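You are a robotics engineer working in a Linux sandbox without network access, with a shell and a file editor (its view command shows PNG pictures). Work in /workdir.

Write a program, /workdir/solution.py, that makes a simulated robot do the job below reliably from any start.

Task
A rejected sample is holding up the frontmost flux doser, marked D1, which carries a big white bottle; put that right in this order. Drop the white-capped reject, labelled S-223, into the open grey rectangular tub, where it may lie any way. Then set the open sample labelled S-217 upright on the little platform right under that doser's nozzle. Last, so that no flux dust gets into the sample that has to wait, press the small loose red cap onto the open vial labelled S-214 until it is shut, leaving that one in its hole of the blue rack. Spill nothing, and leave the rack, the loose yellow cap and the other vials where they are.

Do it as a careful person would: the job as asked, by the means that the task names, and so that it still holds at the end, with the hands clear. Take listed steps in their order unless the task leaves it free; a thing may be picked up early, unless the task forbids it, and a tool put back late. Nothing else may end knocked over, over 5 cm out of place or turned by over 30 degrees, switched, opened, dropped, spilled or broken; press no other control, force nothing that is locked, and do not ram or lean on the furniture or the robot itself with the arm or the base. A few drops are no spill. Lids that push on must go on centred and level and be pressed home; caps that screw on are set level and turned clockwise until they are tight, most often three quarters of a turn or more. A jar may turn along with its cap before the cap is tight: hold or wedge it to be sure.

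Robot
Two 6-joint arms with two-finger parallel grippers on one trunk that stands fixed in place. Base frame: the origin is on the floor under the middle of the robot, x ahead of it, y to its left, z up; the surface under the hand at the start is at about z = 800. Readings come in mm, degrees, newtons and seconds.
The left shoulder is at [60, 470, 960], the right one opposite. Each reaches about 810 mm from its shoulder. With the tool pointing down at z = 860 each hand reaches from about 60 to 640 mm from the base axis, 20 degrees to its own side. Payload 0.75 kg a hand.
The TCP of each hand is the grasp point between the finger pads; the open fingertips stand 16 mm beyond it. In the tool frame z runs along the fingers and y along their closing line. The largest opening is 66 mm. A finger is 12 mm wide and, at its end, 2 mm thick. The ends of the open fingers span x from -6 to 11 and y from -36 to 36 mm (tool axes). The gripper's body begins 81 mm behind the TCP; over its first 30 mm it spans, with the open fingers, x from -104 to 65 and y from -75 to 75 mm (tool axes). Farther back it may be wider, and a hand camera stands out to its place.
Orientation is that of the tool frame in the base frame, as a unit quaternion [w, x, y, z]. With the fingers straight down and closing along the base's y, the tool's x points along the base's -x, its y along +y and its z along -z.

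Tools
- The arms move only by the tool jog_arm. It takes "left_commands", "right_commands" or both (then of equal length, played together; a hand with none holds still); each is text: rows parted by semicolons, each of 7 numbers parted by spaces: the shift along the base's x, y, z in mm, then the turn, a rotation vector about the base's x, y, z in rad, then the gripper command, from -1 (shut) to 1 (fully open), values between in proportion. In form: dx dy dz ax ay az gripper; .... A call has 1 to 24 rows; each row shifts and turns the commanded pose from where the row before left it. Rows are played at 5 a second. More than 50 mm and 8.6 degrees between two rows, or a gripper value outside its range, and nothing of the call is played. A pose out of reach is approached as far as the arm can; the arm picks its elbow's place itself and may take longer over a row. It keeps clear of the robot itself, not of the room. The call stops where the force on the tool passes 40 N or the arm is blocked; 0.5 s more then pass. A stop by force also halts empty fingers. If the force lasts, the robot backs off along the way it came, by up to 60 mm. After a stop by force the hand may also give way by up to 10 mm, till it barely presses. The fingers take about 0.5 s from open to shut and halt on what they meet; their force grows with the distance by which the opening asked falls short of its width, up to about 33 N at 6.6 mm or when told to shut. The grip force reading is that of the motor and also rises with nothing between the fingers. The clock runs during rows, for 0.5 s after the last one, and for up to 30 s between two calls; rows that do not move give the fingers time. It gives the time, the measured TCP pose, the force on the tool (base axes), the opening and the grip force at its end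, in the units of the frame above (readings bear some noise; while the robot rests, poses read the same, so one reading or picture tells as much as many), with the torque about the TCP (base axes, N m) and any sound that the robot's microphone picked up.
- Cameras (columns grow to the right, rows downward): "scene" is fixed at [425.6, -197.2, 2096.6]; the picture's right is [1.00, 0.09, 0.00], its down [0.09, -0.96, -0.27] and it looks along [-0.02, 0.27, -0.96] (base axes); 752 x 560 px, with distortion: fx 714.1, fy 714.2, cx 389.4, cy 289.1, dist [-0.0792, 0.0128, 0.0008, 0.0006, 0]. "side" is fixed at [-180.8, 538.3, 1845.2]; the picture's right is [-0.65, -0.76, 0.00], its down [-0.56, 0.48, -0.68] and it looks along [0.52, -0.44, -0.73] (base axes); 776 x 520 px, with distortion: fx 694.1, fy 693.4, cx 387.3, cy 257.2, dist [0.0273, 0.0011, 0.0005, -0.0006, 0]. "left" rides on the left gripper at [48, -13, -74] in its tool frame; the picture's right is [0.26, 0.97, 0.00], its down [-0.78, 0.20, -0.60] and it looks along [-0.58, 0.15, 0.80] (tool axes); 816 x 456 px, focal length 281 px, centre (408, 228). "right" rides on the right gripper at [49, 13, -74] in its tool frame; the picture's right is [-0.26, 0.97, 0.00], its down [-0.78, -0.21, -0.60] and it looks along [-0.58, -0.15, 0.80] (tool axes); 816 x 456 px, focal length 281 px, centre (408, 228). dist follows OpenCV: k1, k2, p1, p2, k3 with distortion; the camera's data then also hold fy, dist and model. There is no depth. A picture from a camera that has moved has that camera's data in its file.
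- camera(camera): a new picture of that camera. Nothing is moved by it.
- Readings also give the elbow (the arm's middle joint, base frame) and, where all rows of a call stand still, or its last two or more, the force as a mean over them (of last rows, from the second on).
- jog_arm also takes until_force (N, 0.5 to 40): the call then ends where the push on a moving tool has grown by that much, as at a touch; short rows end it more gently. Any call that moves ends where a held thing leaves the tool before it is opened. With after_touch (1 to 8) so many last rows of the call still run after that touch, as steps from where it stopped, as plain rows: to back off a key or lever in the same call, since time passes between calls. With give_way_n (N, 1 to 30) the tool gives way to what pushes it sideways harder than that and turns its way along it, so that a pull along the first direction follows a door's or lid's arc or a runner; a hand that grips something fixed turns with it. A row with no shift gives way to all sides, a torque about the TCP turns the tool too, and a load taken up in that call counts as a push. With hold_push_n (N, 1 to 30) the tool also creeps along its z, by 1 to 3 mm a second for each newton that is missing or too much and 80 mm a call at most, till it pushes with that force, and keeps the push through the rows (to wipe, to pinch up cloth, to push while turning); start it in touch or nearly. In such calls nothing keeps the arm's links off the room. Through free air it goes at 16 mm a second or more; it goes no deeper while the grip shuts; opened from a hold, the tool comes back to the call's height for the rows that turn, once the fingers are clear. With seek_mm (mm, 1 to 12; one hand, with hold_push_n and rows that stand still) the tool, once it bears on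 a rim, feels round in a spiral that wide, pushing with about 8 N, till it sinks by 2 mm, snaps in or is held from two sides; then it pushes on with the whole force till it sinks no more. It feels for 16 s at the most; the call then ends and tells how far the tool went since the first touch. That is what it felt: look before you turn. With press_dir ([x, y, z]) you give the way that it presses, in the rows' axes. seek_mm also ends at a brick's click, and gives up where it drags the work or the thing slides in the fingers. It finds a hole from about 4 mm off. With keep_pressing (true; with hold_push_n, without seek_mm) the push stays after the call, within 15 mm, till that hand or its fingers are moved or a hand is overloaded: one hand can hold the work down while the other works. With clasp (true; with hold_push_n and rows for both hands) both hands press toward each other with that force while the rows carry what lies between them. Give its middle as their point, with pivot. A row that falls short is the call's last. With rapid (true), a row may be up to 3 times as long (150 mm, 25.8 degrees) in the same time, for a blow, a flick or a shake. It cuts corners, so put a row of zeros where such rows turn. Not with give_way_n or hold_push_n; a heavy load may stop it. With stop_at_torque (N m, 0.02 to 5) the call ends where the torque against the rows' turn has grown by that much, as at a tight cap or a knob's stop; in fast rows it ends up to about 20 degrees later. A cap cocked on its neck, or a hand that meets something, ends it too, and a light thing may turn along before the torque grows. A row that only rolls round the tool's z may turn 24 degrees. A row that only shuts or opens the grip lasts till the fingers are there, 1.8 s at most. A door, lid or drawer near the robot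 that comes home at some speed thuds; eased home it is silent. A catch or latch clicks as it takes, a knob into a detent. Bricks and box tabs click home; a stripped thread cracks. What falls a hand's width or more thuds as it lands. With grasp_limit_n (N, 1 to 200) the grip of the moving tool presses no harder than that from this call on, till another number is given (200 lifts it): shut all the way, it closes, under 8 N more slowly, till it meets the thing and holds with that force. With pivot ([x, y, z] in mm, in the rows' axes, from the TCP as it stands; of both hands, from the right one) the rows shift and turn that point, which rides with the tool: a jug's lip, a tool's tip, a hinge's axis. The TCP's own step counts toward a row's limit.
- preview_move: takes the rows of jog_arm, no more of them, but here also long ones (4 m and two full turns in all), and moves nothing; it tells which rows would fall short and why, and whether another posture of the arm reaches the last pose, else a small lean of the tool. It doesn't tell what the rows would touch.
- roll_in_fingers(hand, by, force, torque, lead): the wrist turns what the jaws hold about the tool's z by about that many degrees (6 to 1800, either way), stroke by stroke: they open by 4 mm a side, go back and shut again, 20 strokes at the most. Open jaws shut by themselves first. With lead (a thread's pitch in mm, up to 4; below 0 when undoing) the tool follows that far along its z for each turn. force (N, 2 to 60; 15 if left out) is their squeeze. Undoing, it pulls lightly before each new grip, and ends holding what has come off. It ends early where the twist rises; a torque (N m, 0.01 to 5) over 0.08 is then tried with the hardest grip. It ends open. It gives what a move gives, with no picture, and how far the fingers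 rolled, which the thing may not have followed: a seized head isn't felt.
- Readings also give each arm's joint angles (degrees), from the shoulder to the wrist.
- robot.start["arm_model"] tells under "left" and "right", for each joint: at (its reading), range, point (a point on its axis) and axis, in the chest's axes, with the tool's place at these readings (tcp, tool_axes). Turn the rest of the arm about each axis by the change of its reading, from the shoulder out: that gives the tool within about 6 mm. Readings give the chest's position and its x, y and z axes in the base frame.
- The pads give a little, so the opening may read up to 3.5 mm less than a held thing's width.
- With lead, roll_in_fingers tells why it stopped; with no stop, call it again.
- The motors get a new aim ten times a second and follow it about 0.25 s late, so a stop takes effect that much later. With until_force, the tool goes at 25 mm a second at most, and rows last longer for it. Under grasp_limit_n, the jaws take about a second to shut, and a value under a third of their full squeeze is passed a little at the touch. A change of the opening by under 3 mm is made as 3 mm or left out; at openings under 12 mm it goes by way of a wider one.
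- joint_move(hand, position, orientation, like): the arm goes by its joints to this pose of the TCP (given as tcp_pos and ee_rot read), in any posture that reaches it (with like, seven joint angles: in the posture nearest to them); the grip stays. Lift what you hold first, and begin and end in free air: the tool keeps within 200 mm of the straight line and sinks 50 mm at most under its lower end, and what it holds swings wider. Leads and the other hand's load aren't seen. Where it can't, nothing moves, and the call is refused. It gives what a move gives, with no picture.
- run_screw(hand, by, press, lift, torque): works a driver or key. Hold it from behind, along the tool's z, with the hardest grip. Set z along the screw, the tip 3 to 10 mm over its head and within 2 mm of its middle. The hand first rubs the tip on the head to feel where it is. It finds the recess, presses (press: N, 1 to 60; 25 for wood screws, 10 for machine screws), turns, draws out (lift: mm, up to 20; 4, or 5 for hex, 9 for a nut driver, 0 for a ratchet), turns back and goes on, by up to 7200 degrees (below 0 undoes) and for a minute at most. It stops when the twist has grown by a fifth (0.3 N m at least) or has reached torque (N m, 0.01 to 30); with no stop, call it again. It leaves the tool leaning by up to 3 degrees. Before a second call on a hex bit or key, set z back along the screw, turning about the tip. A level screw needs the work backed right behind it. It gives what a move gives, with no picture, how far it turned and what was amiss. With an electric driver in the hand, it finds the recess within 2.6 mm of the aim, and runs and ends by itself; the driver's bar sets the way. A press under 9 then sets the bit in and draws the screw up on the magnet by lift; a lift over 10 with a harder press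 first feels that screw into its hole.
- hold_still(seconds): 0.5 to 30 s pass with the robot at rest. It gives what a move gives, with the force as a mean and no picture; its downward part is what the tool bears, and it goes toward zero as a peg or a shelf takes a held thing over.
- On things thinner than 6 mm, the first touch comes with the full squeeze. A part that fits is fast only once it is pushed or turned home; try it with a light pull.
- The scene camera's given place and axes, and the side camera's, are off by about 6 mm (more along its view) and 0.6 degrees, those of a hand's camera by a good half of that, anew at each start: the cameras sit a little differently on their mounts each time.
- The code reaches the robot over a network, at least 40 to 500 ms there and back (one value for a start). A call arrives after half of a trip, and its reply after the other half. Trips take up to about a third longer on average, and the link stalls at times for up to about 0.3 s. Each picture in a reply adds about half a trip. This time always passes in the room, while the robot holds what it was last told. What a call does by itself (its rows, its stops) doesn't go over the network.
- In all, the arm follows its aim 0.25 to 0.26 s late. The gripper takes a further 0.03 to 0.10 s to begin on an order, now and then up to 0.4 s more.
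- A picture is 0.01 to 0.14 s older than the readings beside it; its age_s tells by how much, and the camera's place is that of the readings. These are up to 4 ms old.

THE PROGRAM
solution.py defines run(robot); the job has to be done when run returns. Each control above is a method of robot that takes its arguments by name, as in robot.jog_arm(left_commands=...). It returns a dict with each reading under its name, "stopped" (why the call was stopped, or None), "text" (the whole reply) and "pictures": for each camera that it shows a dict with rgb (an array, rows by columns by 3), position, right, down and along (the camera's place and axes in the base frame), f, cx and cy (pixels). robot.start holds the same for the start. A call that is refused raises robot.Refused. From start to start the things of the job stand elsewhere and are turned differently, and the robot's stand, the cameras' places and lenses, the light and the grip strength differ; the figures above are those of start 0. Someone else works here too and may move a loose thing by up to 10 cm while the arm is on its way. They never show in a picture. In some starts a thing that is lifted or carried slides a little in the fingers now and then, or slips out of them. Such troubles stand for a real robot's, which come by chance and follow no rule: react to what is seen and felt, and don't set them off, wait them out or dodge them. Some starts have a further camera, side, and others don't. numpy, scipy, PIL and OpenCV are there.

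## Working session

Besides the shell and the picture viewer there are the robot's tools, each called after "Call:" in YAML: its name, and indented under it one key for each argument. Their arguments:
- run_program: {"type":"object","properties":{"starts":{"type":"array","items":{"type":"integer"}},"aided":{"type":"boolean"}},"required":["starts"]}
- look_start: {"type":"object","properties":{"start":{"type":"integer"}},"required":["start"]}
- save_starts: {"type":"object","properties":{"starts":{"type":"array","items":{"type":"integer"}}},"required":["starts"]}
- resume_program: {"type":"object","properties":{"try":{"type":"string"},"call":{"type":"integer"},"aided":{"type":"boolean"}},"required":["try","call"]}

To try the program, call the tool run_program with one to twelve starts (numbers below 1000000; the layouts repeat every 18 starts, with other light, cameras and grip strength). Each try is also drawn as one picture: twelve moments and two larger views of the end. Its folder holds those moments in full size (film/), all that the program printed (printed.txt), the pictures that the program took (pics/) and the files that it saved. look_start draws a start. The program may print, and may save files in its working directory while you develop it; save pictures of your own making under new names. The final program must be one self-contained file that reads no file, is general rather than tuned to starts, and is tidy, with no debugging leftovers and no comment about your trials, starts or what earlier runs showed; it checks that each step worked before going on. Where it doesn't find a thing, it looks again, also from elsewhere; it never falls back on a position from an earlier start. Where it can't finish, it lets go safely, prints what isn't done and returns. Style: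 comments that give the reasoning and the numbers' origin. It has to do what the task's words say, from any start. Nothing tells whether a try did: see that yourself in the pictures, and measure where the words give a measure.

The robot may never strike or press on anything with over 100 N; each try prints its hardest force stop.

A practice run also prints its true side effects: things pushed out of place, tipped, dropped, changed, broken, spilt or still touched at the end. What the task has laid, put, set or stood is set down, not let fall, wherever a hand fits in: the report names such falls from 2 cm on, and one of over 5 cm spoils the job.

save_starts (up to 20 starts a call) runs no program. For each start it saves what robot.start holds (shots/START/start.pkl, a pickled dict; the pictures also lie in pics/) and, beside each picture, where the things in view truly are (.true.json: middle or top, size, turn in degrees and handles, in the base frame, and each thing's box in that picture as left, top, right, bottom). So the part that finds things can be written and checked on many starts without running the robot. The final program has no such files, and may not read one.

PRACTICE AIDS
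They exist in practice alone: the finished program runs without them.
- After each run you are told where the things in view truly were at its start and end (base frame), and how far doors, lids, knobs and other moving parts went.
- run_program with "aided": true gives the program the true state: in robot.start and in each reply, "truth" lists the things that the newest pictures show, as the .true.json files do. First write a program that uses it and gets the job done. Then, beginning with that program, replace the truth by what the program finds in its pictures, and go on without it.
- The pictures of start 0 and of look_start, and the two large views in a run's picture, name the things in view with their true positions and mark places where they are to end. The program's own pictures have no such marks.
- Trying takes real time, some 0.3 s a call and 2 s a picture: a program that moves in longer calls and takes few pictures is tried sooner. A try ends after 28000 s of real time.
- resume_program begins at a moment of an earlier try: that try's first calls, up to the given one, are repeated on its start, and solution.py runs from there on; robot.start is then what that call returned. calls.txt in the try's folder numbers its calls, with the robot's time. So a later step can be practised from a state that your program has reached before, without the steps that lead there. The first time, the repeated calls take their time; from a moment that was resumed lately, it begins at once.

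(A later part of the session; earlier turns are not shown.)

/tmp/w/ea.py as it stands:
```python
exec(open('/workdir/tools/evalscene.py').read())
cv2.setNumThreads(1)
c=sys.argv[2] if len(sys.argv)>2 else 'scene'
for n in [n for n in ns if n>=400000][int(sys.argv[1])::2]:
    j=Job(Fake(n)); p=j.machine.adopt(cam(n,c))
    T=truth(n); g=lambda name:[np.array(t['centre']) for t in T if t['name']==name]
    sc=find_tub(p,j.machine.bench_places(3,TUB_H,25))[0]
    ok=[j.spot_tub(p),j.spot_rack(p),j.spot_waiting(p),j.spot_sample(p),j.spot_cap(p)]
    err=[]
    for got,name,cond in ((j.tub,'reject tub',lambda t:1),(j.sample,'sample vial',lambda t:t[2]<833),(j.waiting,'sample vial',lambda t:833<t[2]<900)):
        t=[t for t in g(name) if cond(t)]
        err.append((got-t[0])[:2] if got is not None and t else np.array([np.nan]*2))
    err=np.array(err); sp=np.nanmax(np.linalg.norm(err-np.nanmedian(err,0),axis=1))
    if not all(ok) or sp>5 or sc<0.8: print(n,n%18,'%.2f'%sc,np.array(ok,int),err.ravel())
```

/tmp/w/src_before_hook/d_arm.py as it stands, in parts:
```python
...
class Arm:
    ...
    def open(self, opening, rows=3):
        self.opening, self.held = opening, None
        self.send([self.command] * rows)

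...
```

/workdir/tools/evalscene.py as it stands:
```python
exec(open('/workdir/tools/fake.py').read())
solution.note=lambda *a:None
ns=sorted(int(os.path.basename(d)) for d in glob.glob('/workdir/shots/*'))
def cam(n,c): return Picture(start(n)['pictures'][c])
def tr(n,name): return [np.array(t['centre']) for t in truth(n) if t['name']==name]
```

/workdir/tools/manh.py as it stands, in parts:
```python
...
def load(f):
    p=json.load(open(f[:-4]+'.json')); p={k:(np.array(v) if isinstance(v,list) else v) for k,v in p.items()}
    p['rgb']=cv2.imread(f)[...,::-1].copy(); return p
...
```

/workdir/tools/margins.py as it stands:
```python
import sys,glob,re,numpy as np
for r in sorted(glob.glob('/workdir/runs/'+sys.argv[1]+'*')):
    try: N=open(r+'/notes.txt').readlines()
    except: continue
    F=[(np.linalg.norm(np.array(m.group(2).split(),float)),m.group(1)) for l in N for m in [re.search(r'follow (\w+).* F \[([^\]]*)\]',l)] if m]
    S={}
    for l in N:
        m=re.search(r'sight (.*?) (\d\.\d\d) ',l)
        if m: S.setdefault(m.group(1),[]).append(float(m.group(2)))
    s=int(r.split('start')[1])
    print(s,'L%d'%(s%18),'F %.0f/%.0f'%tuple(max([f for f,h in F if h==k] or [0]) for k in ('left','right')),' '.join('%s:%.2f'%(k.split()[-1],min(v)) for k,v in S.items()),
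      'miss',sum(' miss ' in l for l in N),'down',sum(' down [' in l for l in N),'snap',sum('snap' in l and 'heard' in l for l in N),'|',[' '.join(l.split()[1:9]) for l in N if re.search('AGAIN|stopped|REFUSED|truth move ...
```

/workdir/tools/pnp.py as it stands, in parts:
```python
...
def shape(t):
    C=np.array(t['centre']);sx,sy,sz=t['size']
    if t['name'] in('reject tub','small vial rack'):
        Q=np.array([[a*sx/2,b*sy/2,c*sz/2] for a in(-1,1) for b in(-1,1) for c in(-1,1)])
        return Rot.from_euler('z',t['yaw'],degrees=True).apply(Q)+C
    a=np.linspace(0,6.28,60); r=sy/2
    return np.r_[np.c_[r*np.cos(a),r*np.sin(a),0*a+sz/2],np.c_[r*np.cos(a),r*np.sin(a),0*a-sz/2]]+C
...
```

Call:
run_program:
  starts: [330000,341011,400022,400056,400058,400026,400016,400044]

```text
start 330000: the program ran to its end; ended at 201 s after 101 calls; force stops 0; side effects: none; picture: runs/061_start330000/film.png
truly, at the start (base frame, mm): rejected sample vial middle [706.0, 320.0, 1026.0], turned -90.0 degrees; reject tub middle [413.0, 68.0, 856.0], turned 31.0 degrees; sample vial middle [323.0, 181.0, 831.0], turned 127.0 degrees; first doser stand top [706.0, 320.0, 995.0], turned -90.0 degrees; sample vial middle [430.0, -172.0, 835.0], turned -90.0 degrees; front mixer clamp middle [471.0, 434.0, 1268.0], turned to 0.0 degrees (shut 0.0, open 155.0); front mixer cup middle [481.0, 433.0, 1206.0], turned to 0.0 degrees (shut 0.0, open 360.0); flux bottle middle [706.0, 320.0, 1431.0], turned -90.0 degrees; dosing cap middle [706.0, 320.0, 1286.0], turned -90.0 degrees; jar lid middle [444.0, -475.0, 859.0], turned -90.0 degrees; jar lid middle [444.0, -390.0, 859.0], turned -90.0 degrees; limestone jar middle [444.0, -475.0, 831.0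], turned -90.0 degrees; iron ore jar middle [444.0, -390.0, 831.0], turned -90.0 degrees; vial cap middle [430.0, -256.0, 865.0], turned -90.0 degrees; vial cap middle [350.0, -300.0, 804.0], turned -90.0 degrees; dosed sample vial middle [430.0, -256.0, 835.0], turned -90.0 degrees
truly, at the end (base frame, mm): rejected sample vial middle [415.0, 66.0, 821.0], turned 159.0 degrees; reject tub middle [413.0, 68.0, 856.0], turned 31.0 degrees; sample vial middle [707.0, 320.0, 1026.0], turned 124.0 degrees; first doser stand top [706.0, 320.0, 995.0], turned -90.0 degrees; sample vial middle [432.0, -171.0, 835.0], turned -89.0 degrees; front mixer cup middle [481.0, 433.0, 1206.0], turned to 0.0 degrees (shut 0.0, open 360.0); front mixer clamp middle [471.0, 434.0, 1268.0], turned to 0.0 degrees (shut 0.0, open 155.0); jar lid middle [444.0, -475.0, 859.0], turned -90.0 degrees; jar lid middle [444.0, -390.0, 859.0], turned -90.0 degrees; limestone jar middle [444.0, -475.0, 831.0], turned -90.0 degrees; iron ore jar middle [444.0, -390.0, 831.0], turned -90.0 degrees; vial cap middle [350.0, -300.0, 804.0], turned -90.0 degrees; sponge middle [459.0, -650.0, 816.0]; vial cap middle [430.0, -256.0, 865.0], turned -90.0 degrees; sample spoon middle [479.0, -565.0, 807.0], turned 0.0 degrees
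truly, parts that move: front mixer clamp turns from 0 (shut) to 155 (open) degrees: 0 at the start, 0 to 0 on the way, 0 at the end; front mixer cup turns from 0 (shut) to 360 (open) degrees: 0 at the start, 0 to 0 on the way, 0 at the end; reset switch turns from 0 (shut) to 60 (open) degrees: 60 at the start, 60 to 60 on the way, 60 at the end; main switch turns from 0 (shut) to 90 (open) degrees: 90 at the start, 90 to 90 on the way, 90 at the end; extraction switch turns from 0 (shut) to 60 (open) degrees: 60 at the start, 60 to 60 on the way, 60 at the end; doser dial turns from 0 (shut) to 135 (open) degrees: 0 at the start, 0 to 0 on the way, 0 at the end; grams dial turns from 0 (shut) to 100 (open) degrees: 0 at the start, 0 to 0 on the way, 0 at the end; dose button slides from 0 (shut) to 4 (open) mm: -0 at the start, -0 to -0 on the way, -0 at the end
Done.

start 341011: the program ran to its end; ended at 348 s after 150 calls; force stops 0; side effects: none; picture: runs/061_start341011/film.png
truly, at the start (base frame, mm): rejected sample vial middle [706.0, 420.0, 1026.0], turned -90.0 degrees; reject tub middle [363.0, 189.0, 856.0], turned -55.0 degrees; sample vial middle [464.0, 293.0, 831.0], turned 20.0 degrees; first doser stand top [706.0, 420.0, 995.0], turned -90.0 degrees; sample vial middle [562.0, -72.0, 835.0], turned -90.0 degrees; front clamp shoe middle [471.0, 553.0, 1273.0], slid to -0.0 (shut 0.0, open 4.0); front mixer clamp middle [471.0, 534.0, 1268.0], turned to 0.0 degrees (shut 0.0, open 155.0); front mixer cup middle [481.0, 533.0, 1206.0], turned to 0.0 degrees (shut 0.0, open 360.0); jar lid middle [576.0, -375.0, 859.0], turned -90.0 degrees; limestone jar middle [576.0, -375.0, 831.0], turned -90.0 degrees; jar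 lid middle [576.0, -290.0, 859.0], turned -90.0 degrees; vial cap middle [350.0, -200.0, 804.0], turned -90.0 degrees
truly, at the end (base frame, mm): rejected sample vial middle [366.0, 188.0, 835.0], turned -121.0 degrees; reject tub middle [363.0, 189.0, 856.0], turned -55.0 degrees; sample vial middle [705.0, 421.0, 1026.0], turned 124.0 degrees; first doser stand top [706.0, 420.0, 995.0], turned -90.0 degrees; sample vial middle [563.0, -70.0, 835.0], turned -87.0 degrees; front mixer cup middle [481.0, 533.0, 1206.0], turned to 0.0 degrees (shut 0.0, open 360.0); front mixer clamp middle [471.0, 534.0, 1268.0], turned to 0.0 degrees (shut 0.0, open 155.0); front clamp shoe middle [471.0, 553.0, 1273.0], slid to -0.0 (shut 0.0, open 4.0); reset switch middle [521.0, 378.0, 860.0], turned to 60.0 degrees (shut 0.0, open 60.0)
truly, parts that move: front clamp shoe slides from 0 (shut) to 4 (open) mm: -0 at the start, -0 to -0 on the way, -0 at the end; front mixer clamp turns from 0 (shut) to 155 (open) degrees: 0 at the start, 0 to 0 on the way, 0 at the end; front mixer cup turns from 0 (shut) to 360 (open) degrees: 0 at the start, 0 to 0 on the way, 0 at the end; reset switch turns from 0 (shut) to 60 (open) degrees: 60 at the start, 60 to 60 on the way, 60 at the end; main switch turns from 0 (shut) to 90 (open) degrees: 90 at the start, 90 to 90 on the way, 90 at the end; extraction switch turns from 0 (shut) to 60 (open) degrees: 60 at the start, 60 to 60 on the way, 60 at the end; doser dial turns from 0 (shut) to 135 (open) degrees: 0 at the start, 0 to 0 on the way, 0 at the end; grams dial turns from 0 (shut) to 100 (open) degrees: 0 at the start, 0 to 0 on the way, 0 at the end
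Done.

start 400022: the program ran to its end; ended at 205 s after 105 calls; force stops 0; side effects: none; picture: runs/061_start400022/film.png
truly, at the start (base frame, mm): rejected sample vial middle [706.0, 320.0, 1026.0], turned -90.0 degrees; reject tub middle [267.0, 64.0, 856.0], turned 127.0 degrees; sample vial middle [430.0, 193.0, 831.0], turned -99.0 degrees; first doser stand top [706.0, 320.0, 995.0], turned -90.0 degrees; sample vial middle [471.0, -172.0, 835.0], turned -90.0 degrees; front mixer cup middle [481.0, 433.0, 1206.0], turned to 0.0 degrees (shut 0.0, open 360.0); front mixer clamp middle [471.0, 434.0, 1268.0], turned to 0.0 degrees (shut 0.0, open 155.0); front clamp shoe middle [471.0, 453.0, 1273.0], slid to -0.0 (shut 0.0, open 4.0); jar lid middle [485.0, -475.0, 859.0], turned -90.0 degrees; jar lid middle [485.0, -390.0, 859.0], turned -90.0 degrees; limestone jar middle [485.0, -475.0, 831.0], turned -90.0 degrees; iron ore jar middle [485.0, -390.0, 831.0], turned -90.0 degrees; vial cap middle [350.0, -300.0, 804.0], turned -90.0 degrees; vial cap middle [471.0, -256.0, 865.0], turned -90.0 degrees; reset switch middle [521.0, 278.0, 860.0], turned to 60.0 degrees (shut 0.0, open 60.0); dosed sample vial middle [471.0, -256.0, 835.0], turned -90.0 degrees
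truly, at the end (base frame, mm): rejected sample vial middle [269.0, 64.0, 835.0], turned -130.0 degrees; reject tub middle [267.0, 64.0, 856.0], turned 127.0 degrees; sample vial middle [706.0, 320.0, 1026.0], turned -83.0 degrees; first doser stand top [706.0, 320.0, 995.0], turned -90.0 degrees; sample vial middle [472.0, -171.0, 835.0], turned -91.0 degrees; front mixer cup middle [481.0, 433.0, 1206.0], turned to 0.0 degrees (shut 0.0, open 360.0); front clamp shoe middle [471.0, 453.0, 1273.0], slid to -0.0 (shut 0.0, open 4.0); front mixer clamp middle [471.0, 434.0, 1268.0], turned to 0.0 degrees (shut 0.0, open 155.0); jar lid middle [485.0, -475.0, 859.0], turned -90.0 degrees; jar lid middle [485.0, -390.0, 859.0], turned -90.0 degrees; limestone jar middle [485.0, -475.0, 831.0], turned -90.0 degrees; iron ore jar middle [485.0, -390.0, 831.0], turned -90.0 degrees; vial cap middle [350.0, -300.0, 804.0], turned -90.0 degrees; sponge middle [500.0, -650.0, 816.0]; vial cap middle [471.0, -256.0, 865.0], turned -90.0 degrees
truly, parts that move: front mixer cup turns from 0 (shut) to 360 (open) degrees: 0 at the start, 0 to 0 on the way, 0 at the end; front mixer clamp turns from 0 (shut) to 155 (open) degrees: 0 at the start, 0 to 0 on the way, 0 at the end; front clamp shoe slides from 0 (shut) to 4 (open) mm: -0 at the start, -0 to -0 on the way, -0 at the end; reset switch turns from 0 (shut) to 60 (open) degrees: 60 at the start, 60 to 60 on the way, 60 at the end; extraction switch turns from 0 (shut) to 60 (open) degrees: 60 at the start, 60 to 60 on the way, 60 at the end; main switch turns from 0 (shut) to 90 (open) degrees: 90 at the start, 90 to 90 on the way, 90 at the end; doser dial turns from 0 (shut) to 135 (open) degrees: 0 at the start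, 0 to 0 on the way, 0 at the end; grams dial turns from 0 (shut) to 100 (open) degrees: 0 at the start, 0 to 0 on the way, 0 at the end
Done.

start 400056: the program ran to its end; ended at 193 s after 97 calls; force stops 0; side effects: none; picture: runs/061_start400056/film.png
truly, at the start (base frame, mm): rejected sample vial middle [706.0, 320.0, 1026.0], turned -90.0 degrees; reject tub middle [413.0, 68.0, 856.0], turned 31.0 degrees; sample vial middle [323.0, 181.0, 831.0], turned 127.0 degrees; first doser stand top [706.0, 320.0, 995.0], turned -90.0 degrees; sample vial middle [430.0, -172.0, 835.0], turned -90.0 degrees; front mixer cup middle [481.0, 433.0, 1206.0], turned to 0.0 degrees (shut 0.0, open 360.0); front mixer clamp middle [471.0, 434.0, 1268.0], turned to 0.0 degrees (shut 0.0, open 155.0); front clamp shoe middle [471.0, 453.0, 1273.0], slid to -0.0 (shut 0.0, open 4.0); jar lid middle [444.0, -475.0, 859.0], turned -90.0 degrees; jar lid middle [444.0, -390.0, 859.0], turned -90.0 degrees; limestone jar middle [444.0, -475.0, 831.0], turned -90.0 degrees; iron ore jar middle [444.0, -390.0, 831.0], turned -90.0 degrees; vial cap middle [430.0, -256.0, 865.0], turned -90.0 degrees; vial cap middle [350.0, -300.0, 804.0], turned -90.0 degrees; dosing cap middle [706.0, 320.0, 1286.0], turned -90.0 degrees; dosed sample vial middle [430.0, -256.0, 835.0], turned -90.0 degrees
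truly, at the end (base frame, mm): rejected sample vial middle [415.0, 66.0, 820.0], turned 158.0 degrees; reject tub middle [413.0, 68.0, 856.0], turned 31.0 degrees; sample vial middle [705.0, 321.0, 1026.0], turned 121.0 degrees; first doser stand top [706.0, 320.0, 995.0], turned -90.0 degrees; sample vial middle [431.0, -172.0, 835.0], turned -90.0 degrees; front mixer cup middle [481.0, 433.0, 1206.0], turned to 0.0 degrees (shut 0.0, open 360.0); front clamp shoe middle [471.0, 453.0, 1273.0], slid to -0.0 (shut 0.0, open 4.0); front mixer clamp middle [471.0, 434.0, 1268.0], turned to 0.0 degrees (shut 0.0, open 155.0); jar lid middle [444.0, -475.0, 859.0], turned -90.0 degrees; jar lid middle [444.0, -390.0, 859.0], turned -90.0 degrees; limestone jar middle [444.0, -475.0, 831.0], turned -90.0 degrees; iron ore jar middle [444.0, -390.0, 831.0], turned -90.0 degrees; vial cap middle [350.0, -300.0, 804.0], turned -90.0 degrees; sponge middle [459.0, -650.0, 816.0]; vial cap middle [430.0, -256.0, 865.0], turned -90.0 degrees; sample spoon middle [479.0, -565.0, 807.0], turned 0.0 degrees
truly, parts that move: front mixer cup turns from 0 (shut) to 360 (open) degrees: 0 at the start, 0 to 0 on the way, 0 at the end; front mixer clamp turns from 0 (shut) to 155 (open) degrees: 0 at the start, 0 to 0 on the way, 0 at the end; front clamp shoe slides from 0 (shut) to 4 (open) mm: -0 at the start, -0 to -0 on the way, -0 at the end; main switch turns from 0 (shut) to 90 (open) degrees: 90 at the start, 90 to 90 on the way, 90 at the end; reset switch turns from 0 (shut) to 60 (open) degrees: 60 at the start, 60 to 60 on the way, 60 at the end; extraction switch turns from 0 (shut) to 60 (open) degrees: 60 at the start, 60 to 60 on the way, 60 at the end; doser dial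 turns from 0 (shut) to 135 (open) degrees: 0 at the start, 0 to 0 on the way, 0 at the end; grams dial turns from 0 (shut) to 100 (open) degrees: 0 at the start, 0 to 0 on the way, 0 at the end
Done.

start 400058: the program ran to its end; ended at 230 s after 101 calls; force stops 0; side effects: none; picture: runs/061_start400058/film.png
truly, at the start (base frame, mm): rejected sample vial middle [706.0, 320.0, 1026.0], turned -90.0 degrees; reject tub middle [267.0, 64.0, 856.0], turned 127.0 degrees; sample vial middle [430.0, 193.0, 831.0], turned -99.0 degrees; first doser stand top [706.0, 320.0, 995.0], turned -90.0 degrees; sample vial middle [471.0, -172.0, 835.0], turned -90.0 degrees; front mixer clamp middle [471.0, 434.0, 1268.0], turned to 0.0 degrees (shut 0.0, open 155.0); front mixer cup middle [481.0, 433.0, 1206.0], turned to 0.0 degrees (shut 0.0, open 360.0); jar lid middle [485.0, -475.0, 859.0], turned -90.0 degrees; jar lid middle [485.0, -390.0, 859.0], turned -90.0 degrees; limestone jar middle [485.0, -475.0, 831.0], turned -90.0 degrees; iron ore jar middle [485.0, -390.0, 831.0], turned -90.0 degrees; vial cap middle [350.0, -300.0, 804.0], turned -90.0 degrees; vial cap middle [471.0, -256.0, 865.0], turned -90.0 degrees; dosed sample vial middle [471.0, -256.0, 835.0], turned -90.0 degrees; sponge middle [500.0, -650.0, 816.0]; sample spoon middle [520.0, -565.0, 807.0], turned 0.0 degrees
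truly, at the end (base frame, mm): rejected sample vial middle [265.0, 64.0, 835.0], turned -130.0 degrees; reject tub middle [267.0, 64.0, 856.0], turned 127.0 degrees; sample vial middle [707.0, 321.0, 1026.0], turned -83.0 degrees; first doser stand top [706.0, 320.0, 995.0], turned -90.0 degrees; sample vial middle [471.0, -171.0, 835.0], turned -92.0 degrees; front mixer cup middle [481.0, 433.0, 1206.0], turned to 0.0 degrees (shut 0.0, open 360.0); front mixer clamp middle [471.0, 434.0, 1268.0], turned to 0.0 degrees (shut 0.0, open 155.0); jar lid middle [485.0, -475.0, 859.0], turned -90.0 degrees; jar lid middle [485.0, -390.0, 859.0], turned -90.0 degrees; limestone jar middle [485.0, -475.0, 831.0], turned -90.0 degrees; vial cap middle [350.0, -300.0, 804.0], turned -90.0 degrees; iron ore jar middle [485.0, -390.0, 831.0], turned -90.0 degrees; vial cap middle [471.0, -256.0, 865.0], turned -90.0 degrees
truly, parts that move: front mixer clamp turns from 0 (shut) to 155 (open) degrees: 0 at the start, 0 to 0 on the way, 0 at the end; front mixer cup turns from 0 (shut) to 360 (open) degrees: 0 at the start, 0 to 0 on the way, 0 at the end; main switch turns from 0 (shut) to 90 (open) degrees: 90 at the start, 90 to 90 on the way, 90 at the end; extraction switch turns from 0 (shut) to 60 (open) degrees: 60 at the start, 60 to 60 on the way, 60 at the end; reset switch turns from 0 (shut) to 60 (open) degrees: 60 at the start, 60 to 60 on the way, 60 at the end; doser dial turns from 0 (shut) to 135 (open) degrees: 0 at the start, 0 to 0 on the way, 0 at the end; grams dial turns from 0 (shut) to 100 (open) degrees: 0 at the start, 0 to 0 on the way, 0 at the end; dose button slides from 0 (shut) to 4 (open) mm: -0 at the start, -0 to -0 on the way, -0 at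 the end
Done.

start 400026: the program ran to its end; ended at 241 s after 103 calls; force stops 1, the hardest at 40 N; side effects: none; picture: runs/061_start400026/film.png
truly, at the start (base frame, mm): rejected sample vial middle [706.0, 320.0, 1026.0], turned -90.0 degrees; reject tub middle [235.0, 190.0, 856.0], turned -91.0 degrees; sample vial middle [350.0, 179.0, 831.0], turned -144.0 degrees; first doser stand top [706.0, 320.0, 995.0], turned -90.0 degrees; sample vial middle [419.0, -172.0, 835.0], turned -90.0 degrees; front clamp shoe middle [471.0, 453.0, 1273.0], slid to -0.0 (shut 0.0, open 4.0); front mixer clamp middle [471.0, 434.0, 1268.0], turned to 0.0 degrees (shut 0.0, open 155.0); front mixer cup middle [481.0, 433.0, 1206.0], turned to 0.0 degrees (shut 0.0, open 360.0); jar lid middle [433.0, -475.0, 859.0], turned -90.0 degrees; jar lid middle [433.0, -390.0, 859.0], turned -90.0 degrees; limestone jar middle [433.0, -475.0, 831.0], turned -90.0 degrees; iron ore jar middle [433.0, -390.0, 831.0], turned -90.0 degrees; vial cap middle [419.0, -256.0, 865.0], turned -90.0 degrees; vial cap middle [350.0, -300.0, 804.0], turned -90.0 degrees; dosed sample vial middle [419.0, -256.0, 835.0], turned -90.0 degrees; sample spoon middle [468.0, -565.0, 807.0], turned 0.0 degrees
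truly, at the end (base frame, mm): rejected sample vial middle [237.0, 190.0, 837.0], turned -101.0 degrees; reject tub middle [235.0, 190.0, 856.0], turned -91.0 degrees; sample vial middle [706.0, 320.0, 1026.0], turned -21.0 degrees; first doser stand top [706.0, 320.0, 995.0], turned -90.0 degrees; sample vial middle [419.0, -172.0, 835.0], turned -90.0 degrees; front mixer cup middle [481.0, 433.0, 1206.0], turned to 0.0 degrees (shut 0.0, open 360.0); front mixer clamp middle [471.0, 434.0, 1268.0], turned to 0.0 degrees (shut 0.0, open 155.0); jar lid middle [433.0, -475.0, 859.0], turned -90.0 degrees; jar lid middle [433.0, -390.0, 859.0], turned -90.0 degrees; limestone jar middle [433.0, -475.0, 831.0], turned -90.0 degrees; iron ore jar middle [433.0, -390.0, 831.0], turned -90.0 degrees; sponge middle [448.0, -650.0, 816.0]; vial cap middle [350.0, -300.0, 804.0], turned -90.0 degrees; vial cap middle [419.0, -256.0, 865.0], turned -90.0 degrees; sample spoon middle [468.0, -565.0, 807.0], turned 0.0 degrees; vial cap middle [220.0, 190.0, 862.0], turned -101.0 degrees
truly, parts that move: front clamp shoe slides from 0 (shut) to 4 (open) mm: -0 at the start, -0 to -0 on the way, -0 at the end; front mixer clamp turns from 0 (shut) to 155 (open) degrees: 0 at the start, 0 to 0 on the way, 0 at the end; front mixer cup turns from 0 (shut) to 360 (open) degrees: 0 at the start, 0 to 0 on the way, 0 at the end; reset switch turns from 0 (shut) to 60 (open) degrees: 60 at the start, 60 to 60 on the way, 60 at the end; main switch turns from 0 (shut) to 90 (open) degrees: 90 at the start, 90 to 90 on the way, 90 at the end; extraction switch turns from 0 (shut) to 60 (open) degrees: 60 at the start, 60 to 60 on the way, 60 at the end; doser dial turns from 0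 (shut) to 135 (open) degrees: 0 at the start, 0 to 0 on the way, 0 at the end; grams dial turns from 0 (shut) to 100 (open) degrees: 0 at the start, 0 to 0 on the way, 0 at the end
Done.

start 400016: the program ran to its end; ended at 193 s after 98 calls; force stops 0; side effects: none; picture: runs/061_start400016/film.png
truly, at the start (base frame, mm): rejected sample vial middle [756.0, 470.0, 1026.0], turned -90.0 degrees; reject tub middle [424.0, 351.0, 856.0], turned 29.0 degrees; sample vial middle [428.0, 266.0, 831.0], turned -106.0 degrees; first doser stand top [756.0, 470.0, 995.0], turned -90.0 degrees; sample vial middle [470.0, -22.0, 835.0], turned -90.0 degrees; front mixer clamp middle [521.0, 584.0, 1268.0], turned to 0.0 degrees (shut 0.0, open 155.0); front mixer cup middle [531.0, 583.0, 1206.0], turned to 0.0 degrees (shut 0.0, open 360.0); jar lid middle [484.0, -325.0, 859.0], turned -90.0 degrees; sponge middle [499.0, -500.0, 816.0]; limestone jar middle [484.0, -325.0, 831.0], turned -90.0 degrees; jar lid middle [484.0, -240.0, 859.0], turned -90.0 degrees; sample spoon middle [519.0, -415.0, 807.0], turned 0.0 degrees; iron ore jar middle [484.0, -240.0, 831.0], turned -90.0 degrees
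truly, at the end (base frame, mm): rejected sample vial middle [425.0, 354.0, 835.0], turned -86.0 degrees; reject tub middle [424.0, 351.0, 856.0], turned 29.0 degrees; sample vial middle [755.0, 471.0, 1026.0], turned -178.0 degrees; first doser stand top [756.0, 470.0, 995.0], turned -90.0 degrees; sample vial middle [470.0, -22.0, 835.0], turned -89.0 degrees; front mixer cup middle [531.0, 583.0, 1206.0], turned to 0.0 degrees (shut 0.0, open 360.0); front mixer clamp middle [521.0, 584.0, 1268.0], turned to 0.0 degrees (shut 0.0, open 155.0); vial cap middle [425.0, 354.0, 865.0], turned -86.0 degrees; sponge middle [499.0, -500.0, 816.0]; jar lid middle [484.0, -325.0, 859.0], turned -90.0 degrees
truly, parts that move: front mixer clamp turns from 0 (shut) to 155 (open) degrees: 0 at the start, 0 to 0 on the way, 0 at the end; front mixer cup turns from 0 (shut) to 360 (open) degrees: 0 at the start, 0 to 0 on the way, 0 at the end; reset switch turns from 0 (shut) to 60 (open) degrees: 60 at the start, 60 to 60 on the way, 60 at the end; main switch turns from 0 (shut) to 90 (open) degrees: 90 at the start, 90 to 90 on the way, 90 at the end; extraction switch turns from 0 (shut) to 60 (open) degrees: 60 at the start, 60 to 60 on the way, 60 at the end; doser dial turns from 0 (shut) to 135 (open) degrees: 0 at the start, 0 to 0 on the way, 0 at the end; grams dial turns from 0 (shut) to 100 (open) degrees: 0 at the start, 0 to 0 on the way, 0 at the end; dose button slides from 0 (shut) to 4 (open) mm: -0 at the start, -0 to -0 on the way, -0 at the end
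Done.

start 400044: the program ran to its end; ended at 203 s after 99 calls; force stops 0; side effects: none; picture: runs/061_start400044/film.png
truly, at the start (base frame, mm): rejected sample vial middle [706.0, 320.0, 1026.0], turned -90.0 degrees; reject tub middle [235.0, 190.0, 856.0], turned -91.0 degrees; sample vial middle [350.0, 179.0, 831.0], turned -144.0 degrees; first doser stand top [706.0, 320.0, 995.0], turned -90.0 degrees; sample vial middle [419.0, -172.0, 835.0], turned -90.0 degrees; front mixer cup middle [481.0, 433.0, 1206.0], turned to 0.0 degrees (shut 0.0, open 360.0); front mixer clamp middle [471.0, 434.0, 1268.0], turned to 0.0 degrees (shut 0.0, open 155.0); front clamp shoe middle [471.0, 453.0, 1273.0], slid to -0.0 (shut 0.0, open 4.0); jar lid middle [433.0, -475.0, 859.0], turned -90.0 degrees; jar lid middle [433.0, -390.0, 859.0], turned -90.0 degrees; limestone jar middle [433.0, -475.0, 831.0], turned -90.0 degrees; iron ore jar middle [433.0, -390.0, 831.0], turned -90.0 degrees; vial cap middle [419.0, -256.0, 865.0], turned -90.0 degrees; vial cap middle [350.0, -300.0, 804.0], turned -90.0 degrees; dosed sample vial middle [419.0, -256.0, 835.0], turned -90.0 degrees; sample spoon middle [468.0, -565.0, 807.0], turned 0.0 degrees
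truly, at the end (base frame, mm): rejected sample vial middle [238.0, 189.0, 835.0], turned -107.0 degrees; reject tub middle [235.0, 190.0, 856.0], turned -91.0 degrees; sample vial middle [706.0, 319.0, 1026.0], turned -26.0 degrees; first doser stand top [706.0, 320.0, 995.0], turned -90.0 degrees; sample vial middle [420.0, -172.0, 835.0], turned -89.0 degrees; front mixer cup middle [481.0, 433.0, 1206.0], turned to 0.0 degrees (shut 0.0, open 360.0); front clamp shoe middle [471.0, 453.0, 1273.0], slid to -0.0 (shut 0.0, open 4.0); front mixer clamp middle [471.0, 434.0, 1268.0], turned to 0.0 degrees (shut 0.0, open 155.0); jar lid middle [433.0, -475.0, 859.0], turned -90.0 degrees; jar lid middle [433.0, -390.0, 859.0], turned -90.0 degrees; limestone jar middle [433.0, -475.0, 831.0], turned -90.0 degrees; iron ore jar middle [433.0, -390.0, 831.0], turned -90.0 degrees; sponge middle [448.0, -650.0, 816.0]; sample spoon middle [468.0, -565.0, 807.0], turned 0.0 degrees; vial cap middle [350.0, -300.0, 804.0], turned -90.0 degrees; vial cap middle [419.0, -256.0, 865.0], turned -90.0 degrees
truly, parts that move: front mixer cup turns from 0 (shut) to 360 (open) degrees: 0 at the start, 0 to 0 on the way, 0 at the end; front mixer clamp turns from 0 (shut) to 155 (open) degrees: 0 at the start, 0 to 0 on the way, 0 at the end; front clamp shoe slides from 0 (shut) to 4 (open) mm: -0 at the start, -0 to -0 on the way, -0 at the end; reset switch turns from 0 (shut) to 60 (open) degrees: 60 at the start, 60 to 60 on the way, 60 at the end; main switch turns from 0 (shut) to 90 (open) degrees: 90 at the start, 90 to 90 on the way, 90 at the end; extraction switch turns from 0 (shut) to 60 (open) degrees: 60 at the start, 60 to 60 on the way, 60 at the end; doser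 dial turns from 0 (shut) to 135 (open) degrees: 0 at the start, 0 to 0 on the way, 0 at the end; grams dial turns from 0 (shut) to 100 (open) degrees: 0 at the start, 0 to 0 on the way, 0 at the end
Done.
```

```bash
cd /workdir && python3 tools/margins.py 061 | cut -c1-230; grep -B7 -A4 " stopped" runs/061_start400026/notes.txt | grep -vE "picture|turn" | cut -c1-150; grep -hE "hooked|cap lies" runs/061_*/notes.txt | cut -c1-50 | paste - - - | head -14; cd /tmp/w; sed -i 's/,25))\[0\]/,25),False)[0]/' ea.py; (timeout 500 python3 ea.py 0 > o0.txt & timeout 500 python3 ea.py 1 > o1.txt; wait); cat o0.txt o1.txt | cut -c1-110
```

```text
330000 L6 F 25/19 D1:0.61 tub:0.80 S-217:0.61 rack:1.00 cap:0.98 S-214:0.66 miss 3 down 1 snap 1 | []
341011 L1 F 21/37 D1:0.63 tub:0.78 S-217:0.69 rack:0.87 cap:1.00 S-214:0.69 miss 3 down 3 snap 1 | ['AGAIN the red cap slides out of the']
400016 L2 F 28/27 D1:0.64 tub:0.83 S-217:0.90 rack:0.96 cap:0.98 S-214:0.80 miss 3 down 1 snap 1 | []
400022 L8 F 25/17 D1:0.58 tub:0.77 S-217:0.42 rack:0.96 cap:1.00 S-214:0.78 miss 5 down 1 snap 1 | []
400026 L12 F 21/18 D1:0.59 tub:0.88 S-217:0.84 rack:0.83 cap:1.00 S-214:0.74 miss 3 down 1 snap 1 | ['stopped stopped in row 3 (left hand): the', 'AGAIN stopped in row 3 (left hand): the']
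400044 L12 F 21/18 D1:0.43 tub:0.75 S-217:0.83 rack:0.96 cap:1.00 S-214:0.78 miss 3 down 1 snap 1 | []
400056 L6 F 22/17 D1:0.65 tub:0.70 S-217:0.71 rack:0.95 cap:1.00 S-214:0.74 miss 3 down 1 snap 1 | []
400058 L8 F 25/18 D1:0.43 tub:0.69 S-217:0.45 rack:0.88 cap:1.00 S-214:0.69 miss 3 down 1 snap 1 | []
  0     fingers left 0.88 [-3.4 -1.9  6.3]
  0     fingers right 0.89 [ 2.3 -0.2 -0.3]
  4 stopped stopped in row 3 (left hand): the force on the tool passed its limit at 40 N (the readings are from after the stop); the commanded pose is
  4     follow left [ 230.  520. 1150.    0.   90.] err [ 35.2 103.4 102.1] F [1.4 3.1 5. ] gap 66.00
  4 AGAIN stopped in row 3 (left hand): the force on the tool passed its limit at 40 N (the readings are from after the stop); the commanded pose is n
  9     follow left [ 230.  520. 1150.    0.   90.] err [ 1.2 -0.2  0.7] F [ 7.8  4.2 10. ] gap 66.00
 11     follow right [ 230. -520. 1150.    0.   90.] err [0.9 0.7 0. ] F [ 9.3 -0.4  6.3] gap 66.00
 11 survey: missing [] tub [232.4 186.6 912. ] 90.00 sample [344.5 176.5 862. ] cap [348.3 -68.  807.8] waiting [ 416.1 -167.9  866. ]
174  hooked [2.2 1.  0.4]  	178   cap lies 0.81 [1.9 0.1 0.8] 	194   cap lies 0.73 [ 1.9  0.2 -0.1] 
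321  hooked [0.9 2.7 0.1]  	324   cap lies 0.96 [-0.2  1.4  1.1] 	339   cap lies 0.92 [-0.2  1.8  0. ] 
159  hooked [ 1.9  2.  -1.6]  	162   cap lies 0.96 [0.4 0.4 0.2] 	184   cap lies 0.90 [ 0.1  0.7 -1.2] 
178  hooked [2.3 0.4 0.5]  	183   cap lies 1.00 [ 1.  -0.4  1.4] 	198   cap lies 0.98 [0.9 0.6 0. ] 
210  hooked [2.  1.5 0.6]  	215   cap lies 0.88 [-0.1 -0.3  0.2] 	233   cap lies 0.85 [ 0.3 -0.  -0.7] 
177  hooked [1.5 2.1 0.4]  	181   cap lies 0.94 [0.3 0.2 0.6] 	195   cap lies 0.94 [ 1.2  0.8 -0.3] 
166  hooked [2.7 0.8 0.9]  	170   cap lies 0.83 [0.3 0.2 0.1] 	186   cap lies 0.83 [ 1.2 -0.1 -0.9] 
199  hooked [2.5 1.8 0.7]  	205   cap lies 0.94 [0.4 0.8 0.6] 	222   cap lies 0.94 [ 0.3  1.4 -0.4] 
400010 14 0.94 [1 0 0 0 1] [ 6.7 -2.1  nan  nan  nan  nan]
400018 4 0.74 [1 1 1 1 1] [16.3  0.3 20.1  3.4 17.1 -0.6]
400026 12 0.99 [1 1 1 1 1] [-2.6 -3.4 -5.5 -3.  -2.5  3.3]
400036 4 0.93 [1 0 0 0 1] [ 1.6 -1.4  nan  nan  nan  nan]
400025 11 0.79 [1 1 1 1 1] [-6.2  5.7 -5.2  4.1 -6.9  6.2]
400035 3 0.97 [1 0 0 0 1] [-8.1 -1.7  nan  nan  nan  nan]
400067 17 0.95 [1 0 0 0 1] [0.9 7.1 nan nan nan nan]
```

```bash
cd /workdir && grep -hE "cap lies" runs/055_*/notes.txt runs/056_*/notes.txt | grep -vE ", 0\)$" | cut -c1-90; echo; grep -hE "cap lies [01]" runs/04[278]_*/notes.txt runs/05[56]_*/notes.txt runs/061_*/notes.txt | awk '{print $4}' | sort -n | uniq -c | tr '\n' ';'; echo; grep -B3 "sight S-217" runs/061_start400022/notes.txt | cut -c1-120; grep -h "sight S-217" runs/04[278]_*/notes.txt runs/061_*/notes.txt | awk '{print $4}' | sort -n | head -12 | tr '\n' ' '; ls runs/061_start400022/*take_vial* runs/061_start400026/film | head -5; python3 - <<'EOF'
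import pickle,glob,cv2,numpy as np
f=sorted(glob.glob('/workdir/runs/061_start400022/*take_vial*'))
im=[cv2.imdecode(pickle.load(open(x,'rb'))['jpg'],1)[...,::-1] for x in f]
a=cv2.imread('/workdir/shots/400026/pics/000_side.png'); b=cv2.imread('/workdir/shots/400026/pics/000_scene.png')
top=np.hstack([i[:400,150:700] for i in im[:2]])
h=min(a.shape[0],b.shape[0]); bot=np.hstack([a[:h],b[:h]]); bot=cv2.resize(bot,(1100,int(h*1100/bot.shape[1])))
cv2.imwrite('/workdir/view/a.png',np.vstack([top,bot]))
EOF
```

```text
242   cap lies 0.52 [ 7.4  6.2 -3.4] ('vial cap', [436.0, -169.0, 869.0], 10)
507   cap lies 0.65 [-0.9  2.1  3.6] ('vial cap', [548.0, -267.0, 869.0], 9)
166   cap lies 0.81 [-3.6  0.7  5.2] ('vial cap', [427.0, -172.0, 869.0], 9)
178   cap lies 0.73 [-0.  -2.3  4.5] ('vial cap', [547.0, -273.0, 868.0], 9)

      1 0.52;      1 0.57;      1 0.65;      1 0.71;      2 0.73;      1 0.77;      2 0.81;      5 0.83;      4 0.85;      8 0.88;      9 0.90;     20 0.92;     23 0.94;     21 0.96;     10 0.98;      2 1.00;
 70     fingers left 0.76 [-1.7 -0.9  1. ]
 70     turn [ 0.  -0.1 -0.2]
 70   picture 10 take_vial
 70   sight S-217 0.74 [-2.1 -1.2  1.4] reach 16
--
 74     fingers left 0.86 [-1.6 -0.5  1.3]
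 74     turn [-0.1 -0.2 -0.1]
 74   picture 11 take_vial
 74   sight S-217 0.42 [ 1.6  0.7 -0.1] reach 15
0.42 0.45 0.46 0.47 0.51 0.57 0.57 0.61 0.65 0.65 0.69 0.70 runs/061_start400022/k010_take_vial.pkl
runs/061_start400022/k011_take_vial.pkl

runs/061_start400026/film:
00_0s.png
```

View /workdir/view/a.png

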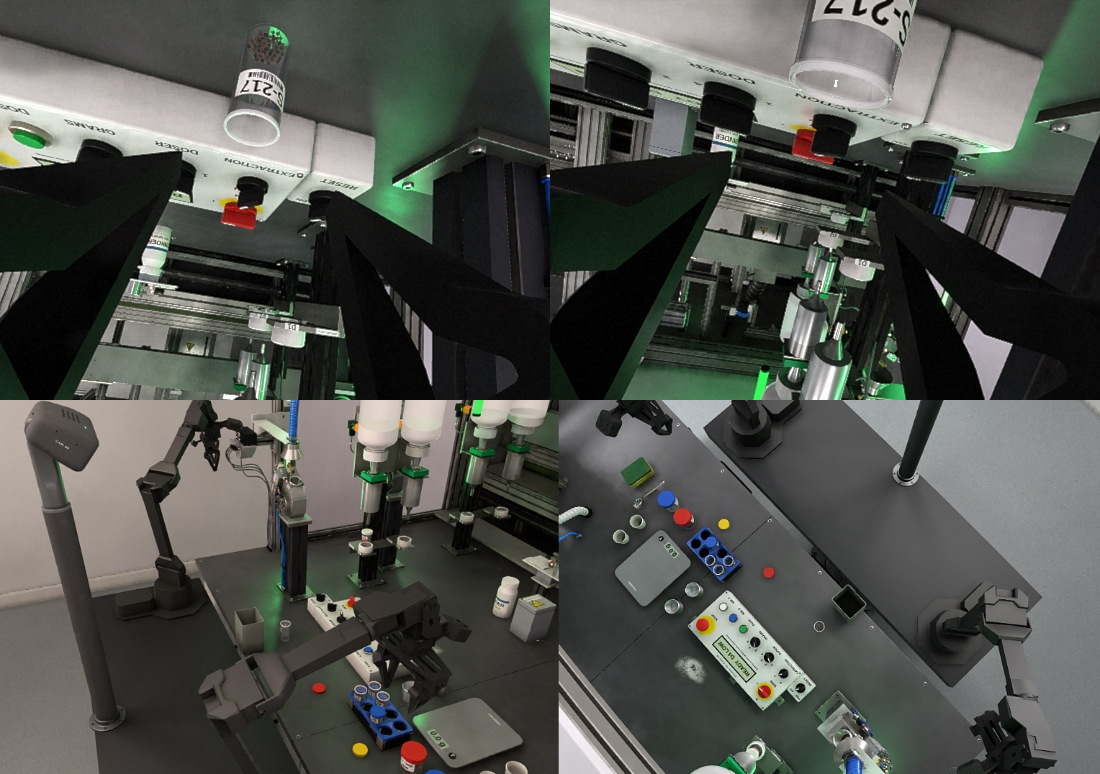

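```bash
cd /workdir; wc -l src/*; cat src/a_geom.py | head -120
```

```text
    73 src/a_geom.py
   279 src/b_see.py
   299 src/c_find.py
   577 src/d_arm.py
   697 src/e_job.py
    34 src/z_debug.py
  1959 total
"""Clear flux doser D1: drop reject S-223 into the tub, stand S-217 under the nozzle, shut S-214.

The left arm does the first two steps and the right arm the third.

The fixed cameras place the things to a centimetre or two, and the arms' readings are off by as
much, while the doser's cup leaves 3 mm of play and the cap 2 mm. So the fixed cameras only tell
where to go. There, the hand's own camera fits the outline of the thing at hand to its picture, and
a Kalman filter turns each fit into a correction of the arm's readings. Every move is planned
against a model of the machine, which is placed by the coloured marks on its control panel.

A step that meets something unexpected (a thing moved, slipped or askew) raises Again: the hand
backs out, the bench is looked over anew and the step goes on from what is found.

Units are mm, degrees and newtons in the robot's base frame, unless a comment says otherwise.
"""
import numpy as np
import cv2
from scipy.sparse.csgraph import dijkstra
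from scipy.spatial.transform import Rotation

# ---------------------------------------------------------------------------
# Sizes of the things, as measured in close pictures. Names in _Z, _TOP and _TIP are above the floor.
# ---------------------------------------------------------------------------
BENCH_Z = 800.0
VIAL_R, VIAL_H = 15.5, 62.0
CAP_R, CAP_H, CAP_LID = 18.3, 7.8, 2.6  # lid: how far a shut cap's top lies over the vial's rim
TUB_L, TUB_W, TUB_H = 85.0, 70.0, 112.0
RACK_L, RACK_W, RACK_H, RACK_PITCH, RACK_FLOOR = 174.0, 86.0, 43.0, 42.0, 4.0
SEAT_Z, CUP_TOP, NOZZLE_TIP = 995.0, 1009.5, 1084.4  # a vial stands in a cup on the doser's platform

UP = np.array([0.0, 0.0, 1.0])


def about(axis, angle):
    """Rotation matrices about x, y or z (0, 1, 2) for one angle or an array of angles."""
    angle = np.asarray(angle, float)
    i, j = (axis + 1) % 3, (axis + 2) % 3
    m = np.zeros(angle.shape + (3, 3))
    m[..., axis, axis] = 1
    m[..., i, i] = m[..., j, j] = np.cos(angle)
    m[..., j, i] = np.sin(angle)
    m[..., i, j] = -np.sin(angle)
    return m


def heading(degrees):
    """The level unit vector of that compass direction (0 is ahead, 90 is left)."""
    a = np.radians(degrees)
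    return np.stack([np.cos(a), np.sin(a), np.zeros_like(a)], -1)


def bearing(vector):
    return float(np.degrees(np.arctan2(vector[1], vector[0])))


def at_height(point, z):
    return np.array([point[0], point[1], z], float)


def apart(a, b):
    """Distance on the level."""
    return float(np.hypot(a[0] - b[0], a[1] - b[1]))


def grid(*axes):
    """All combinations of these values, one to a row."""
    return np.stack(np.meshgrid(*axes, indexing="ij"), -1).reshape(-1, len(axes)).astype(float)


def span(half, step):
    """The multiples of step from -half to half."""
    n = int(half / step)
    return np.arange(-n, n + 1) * float(step)
```

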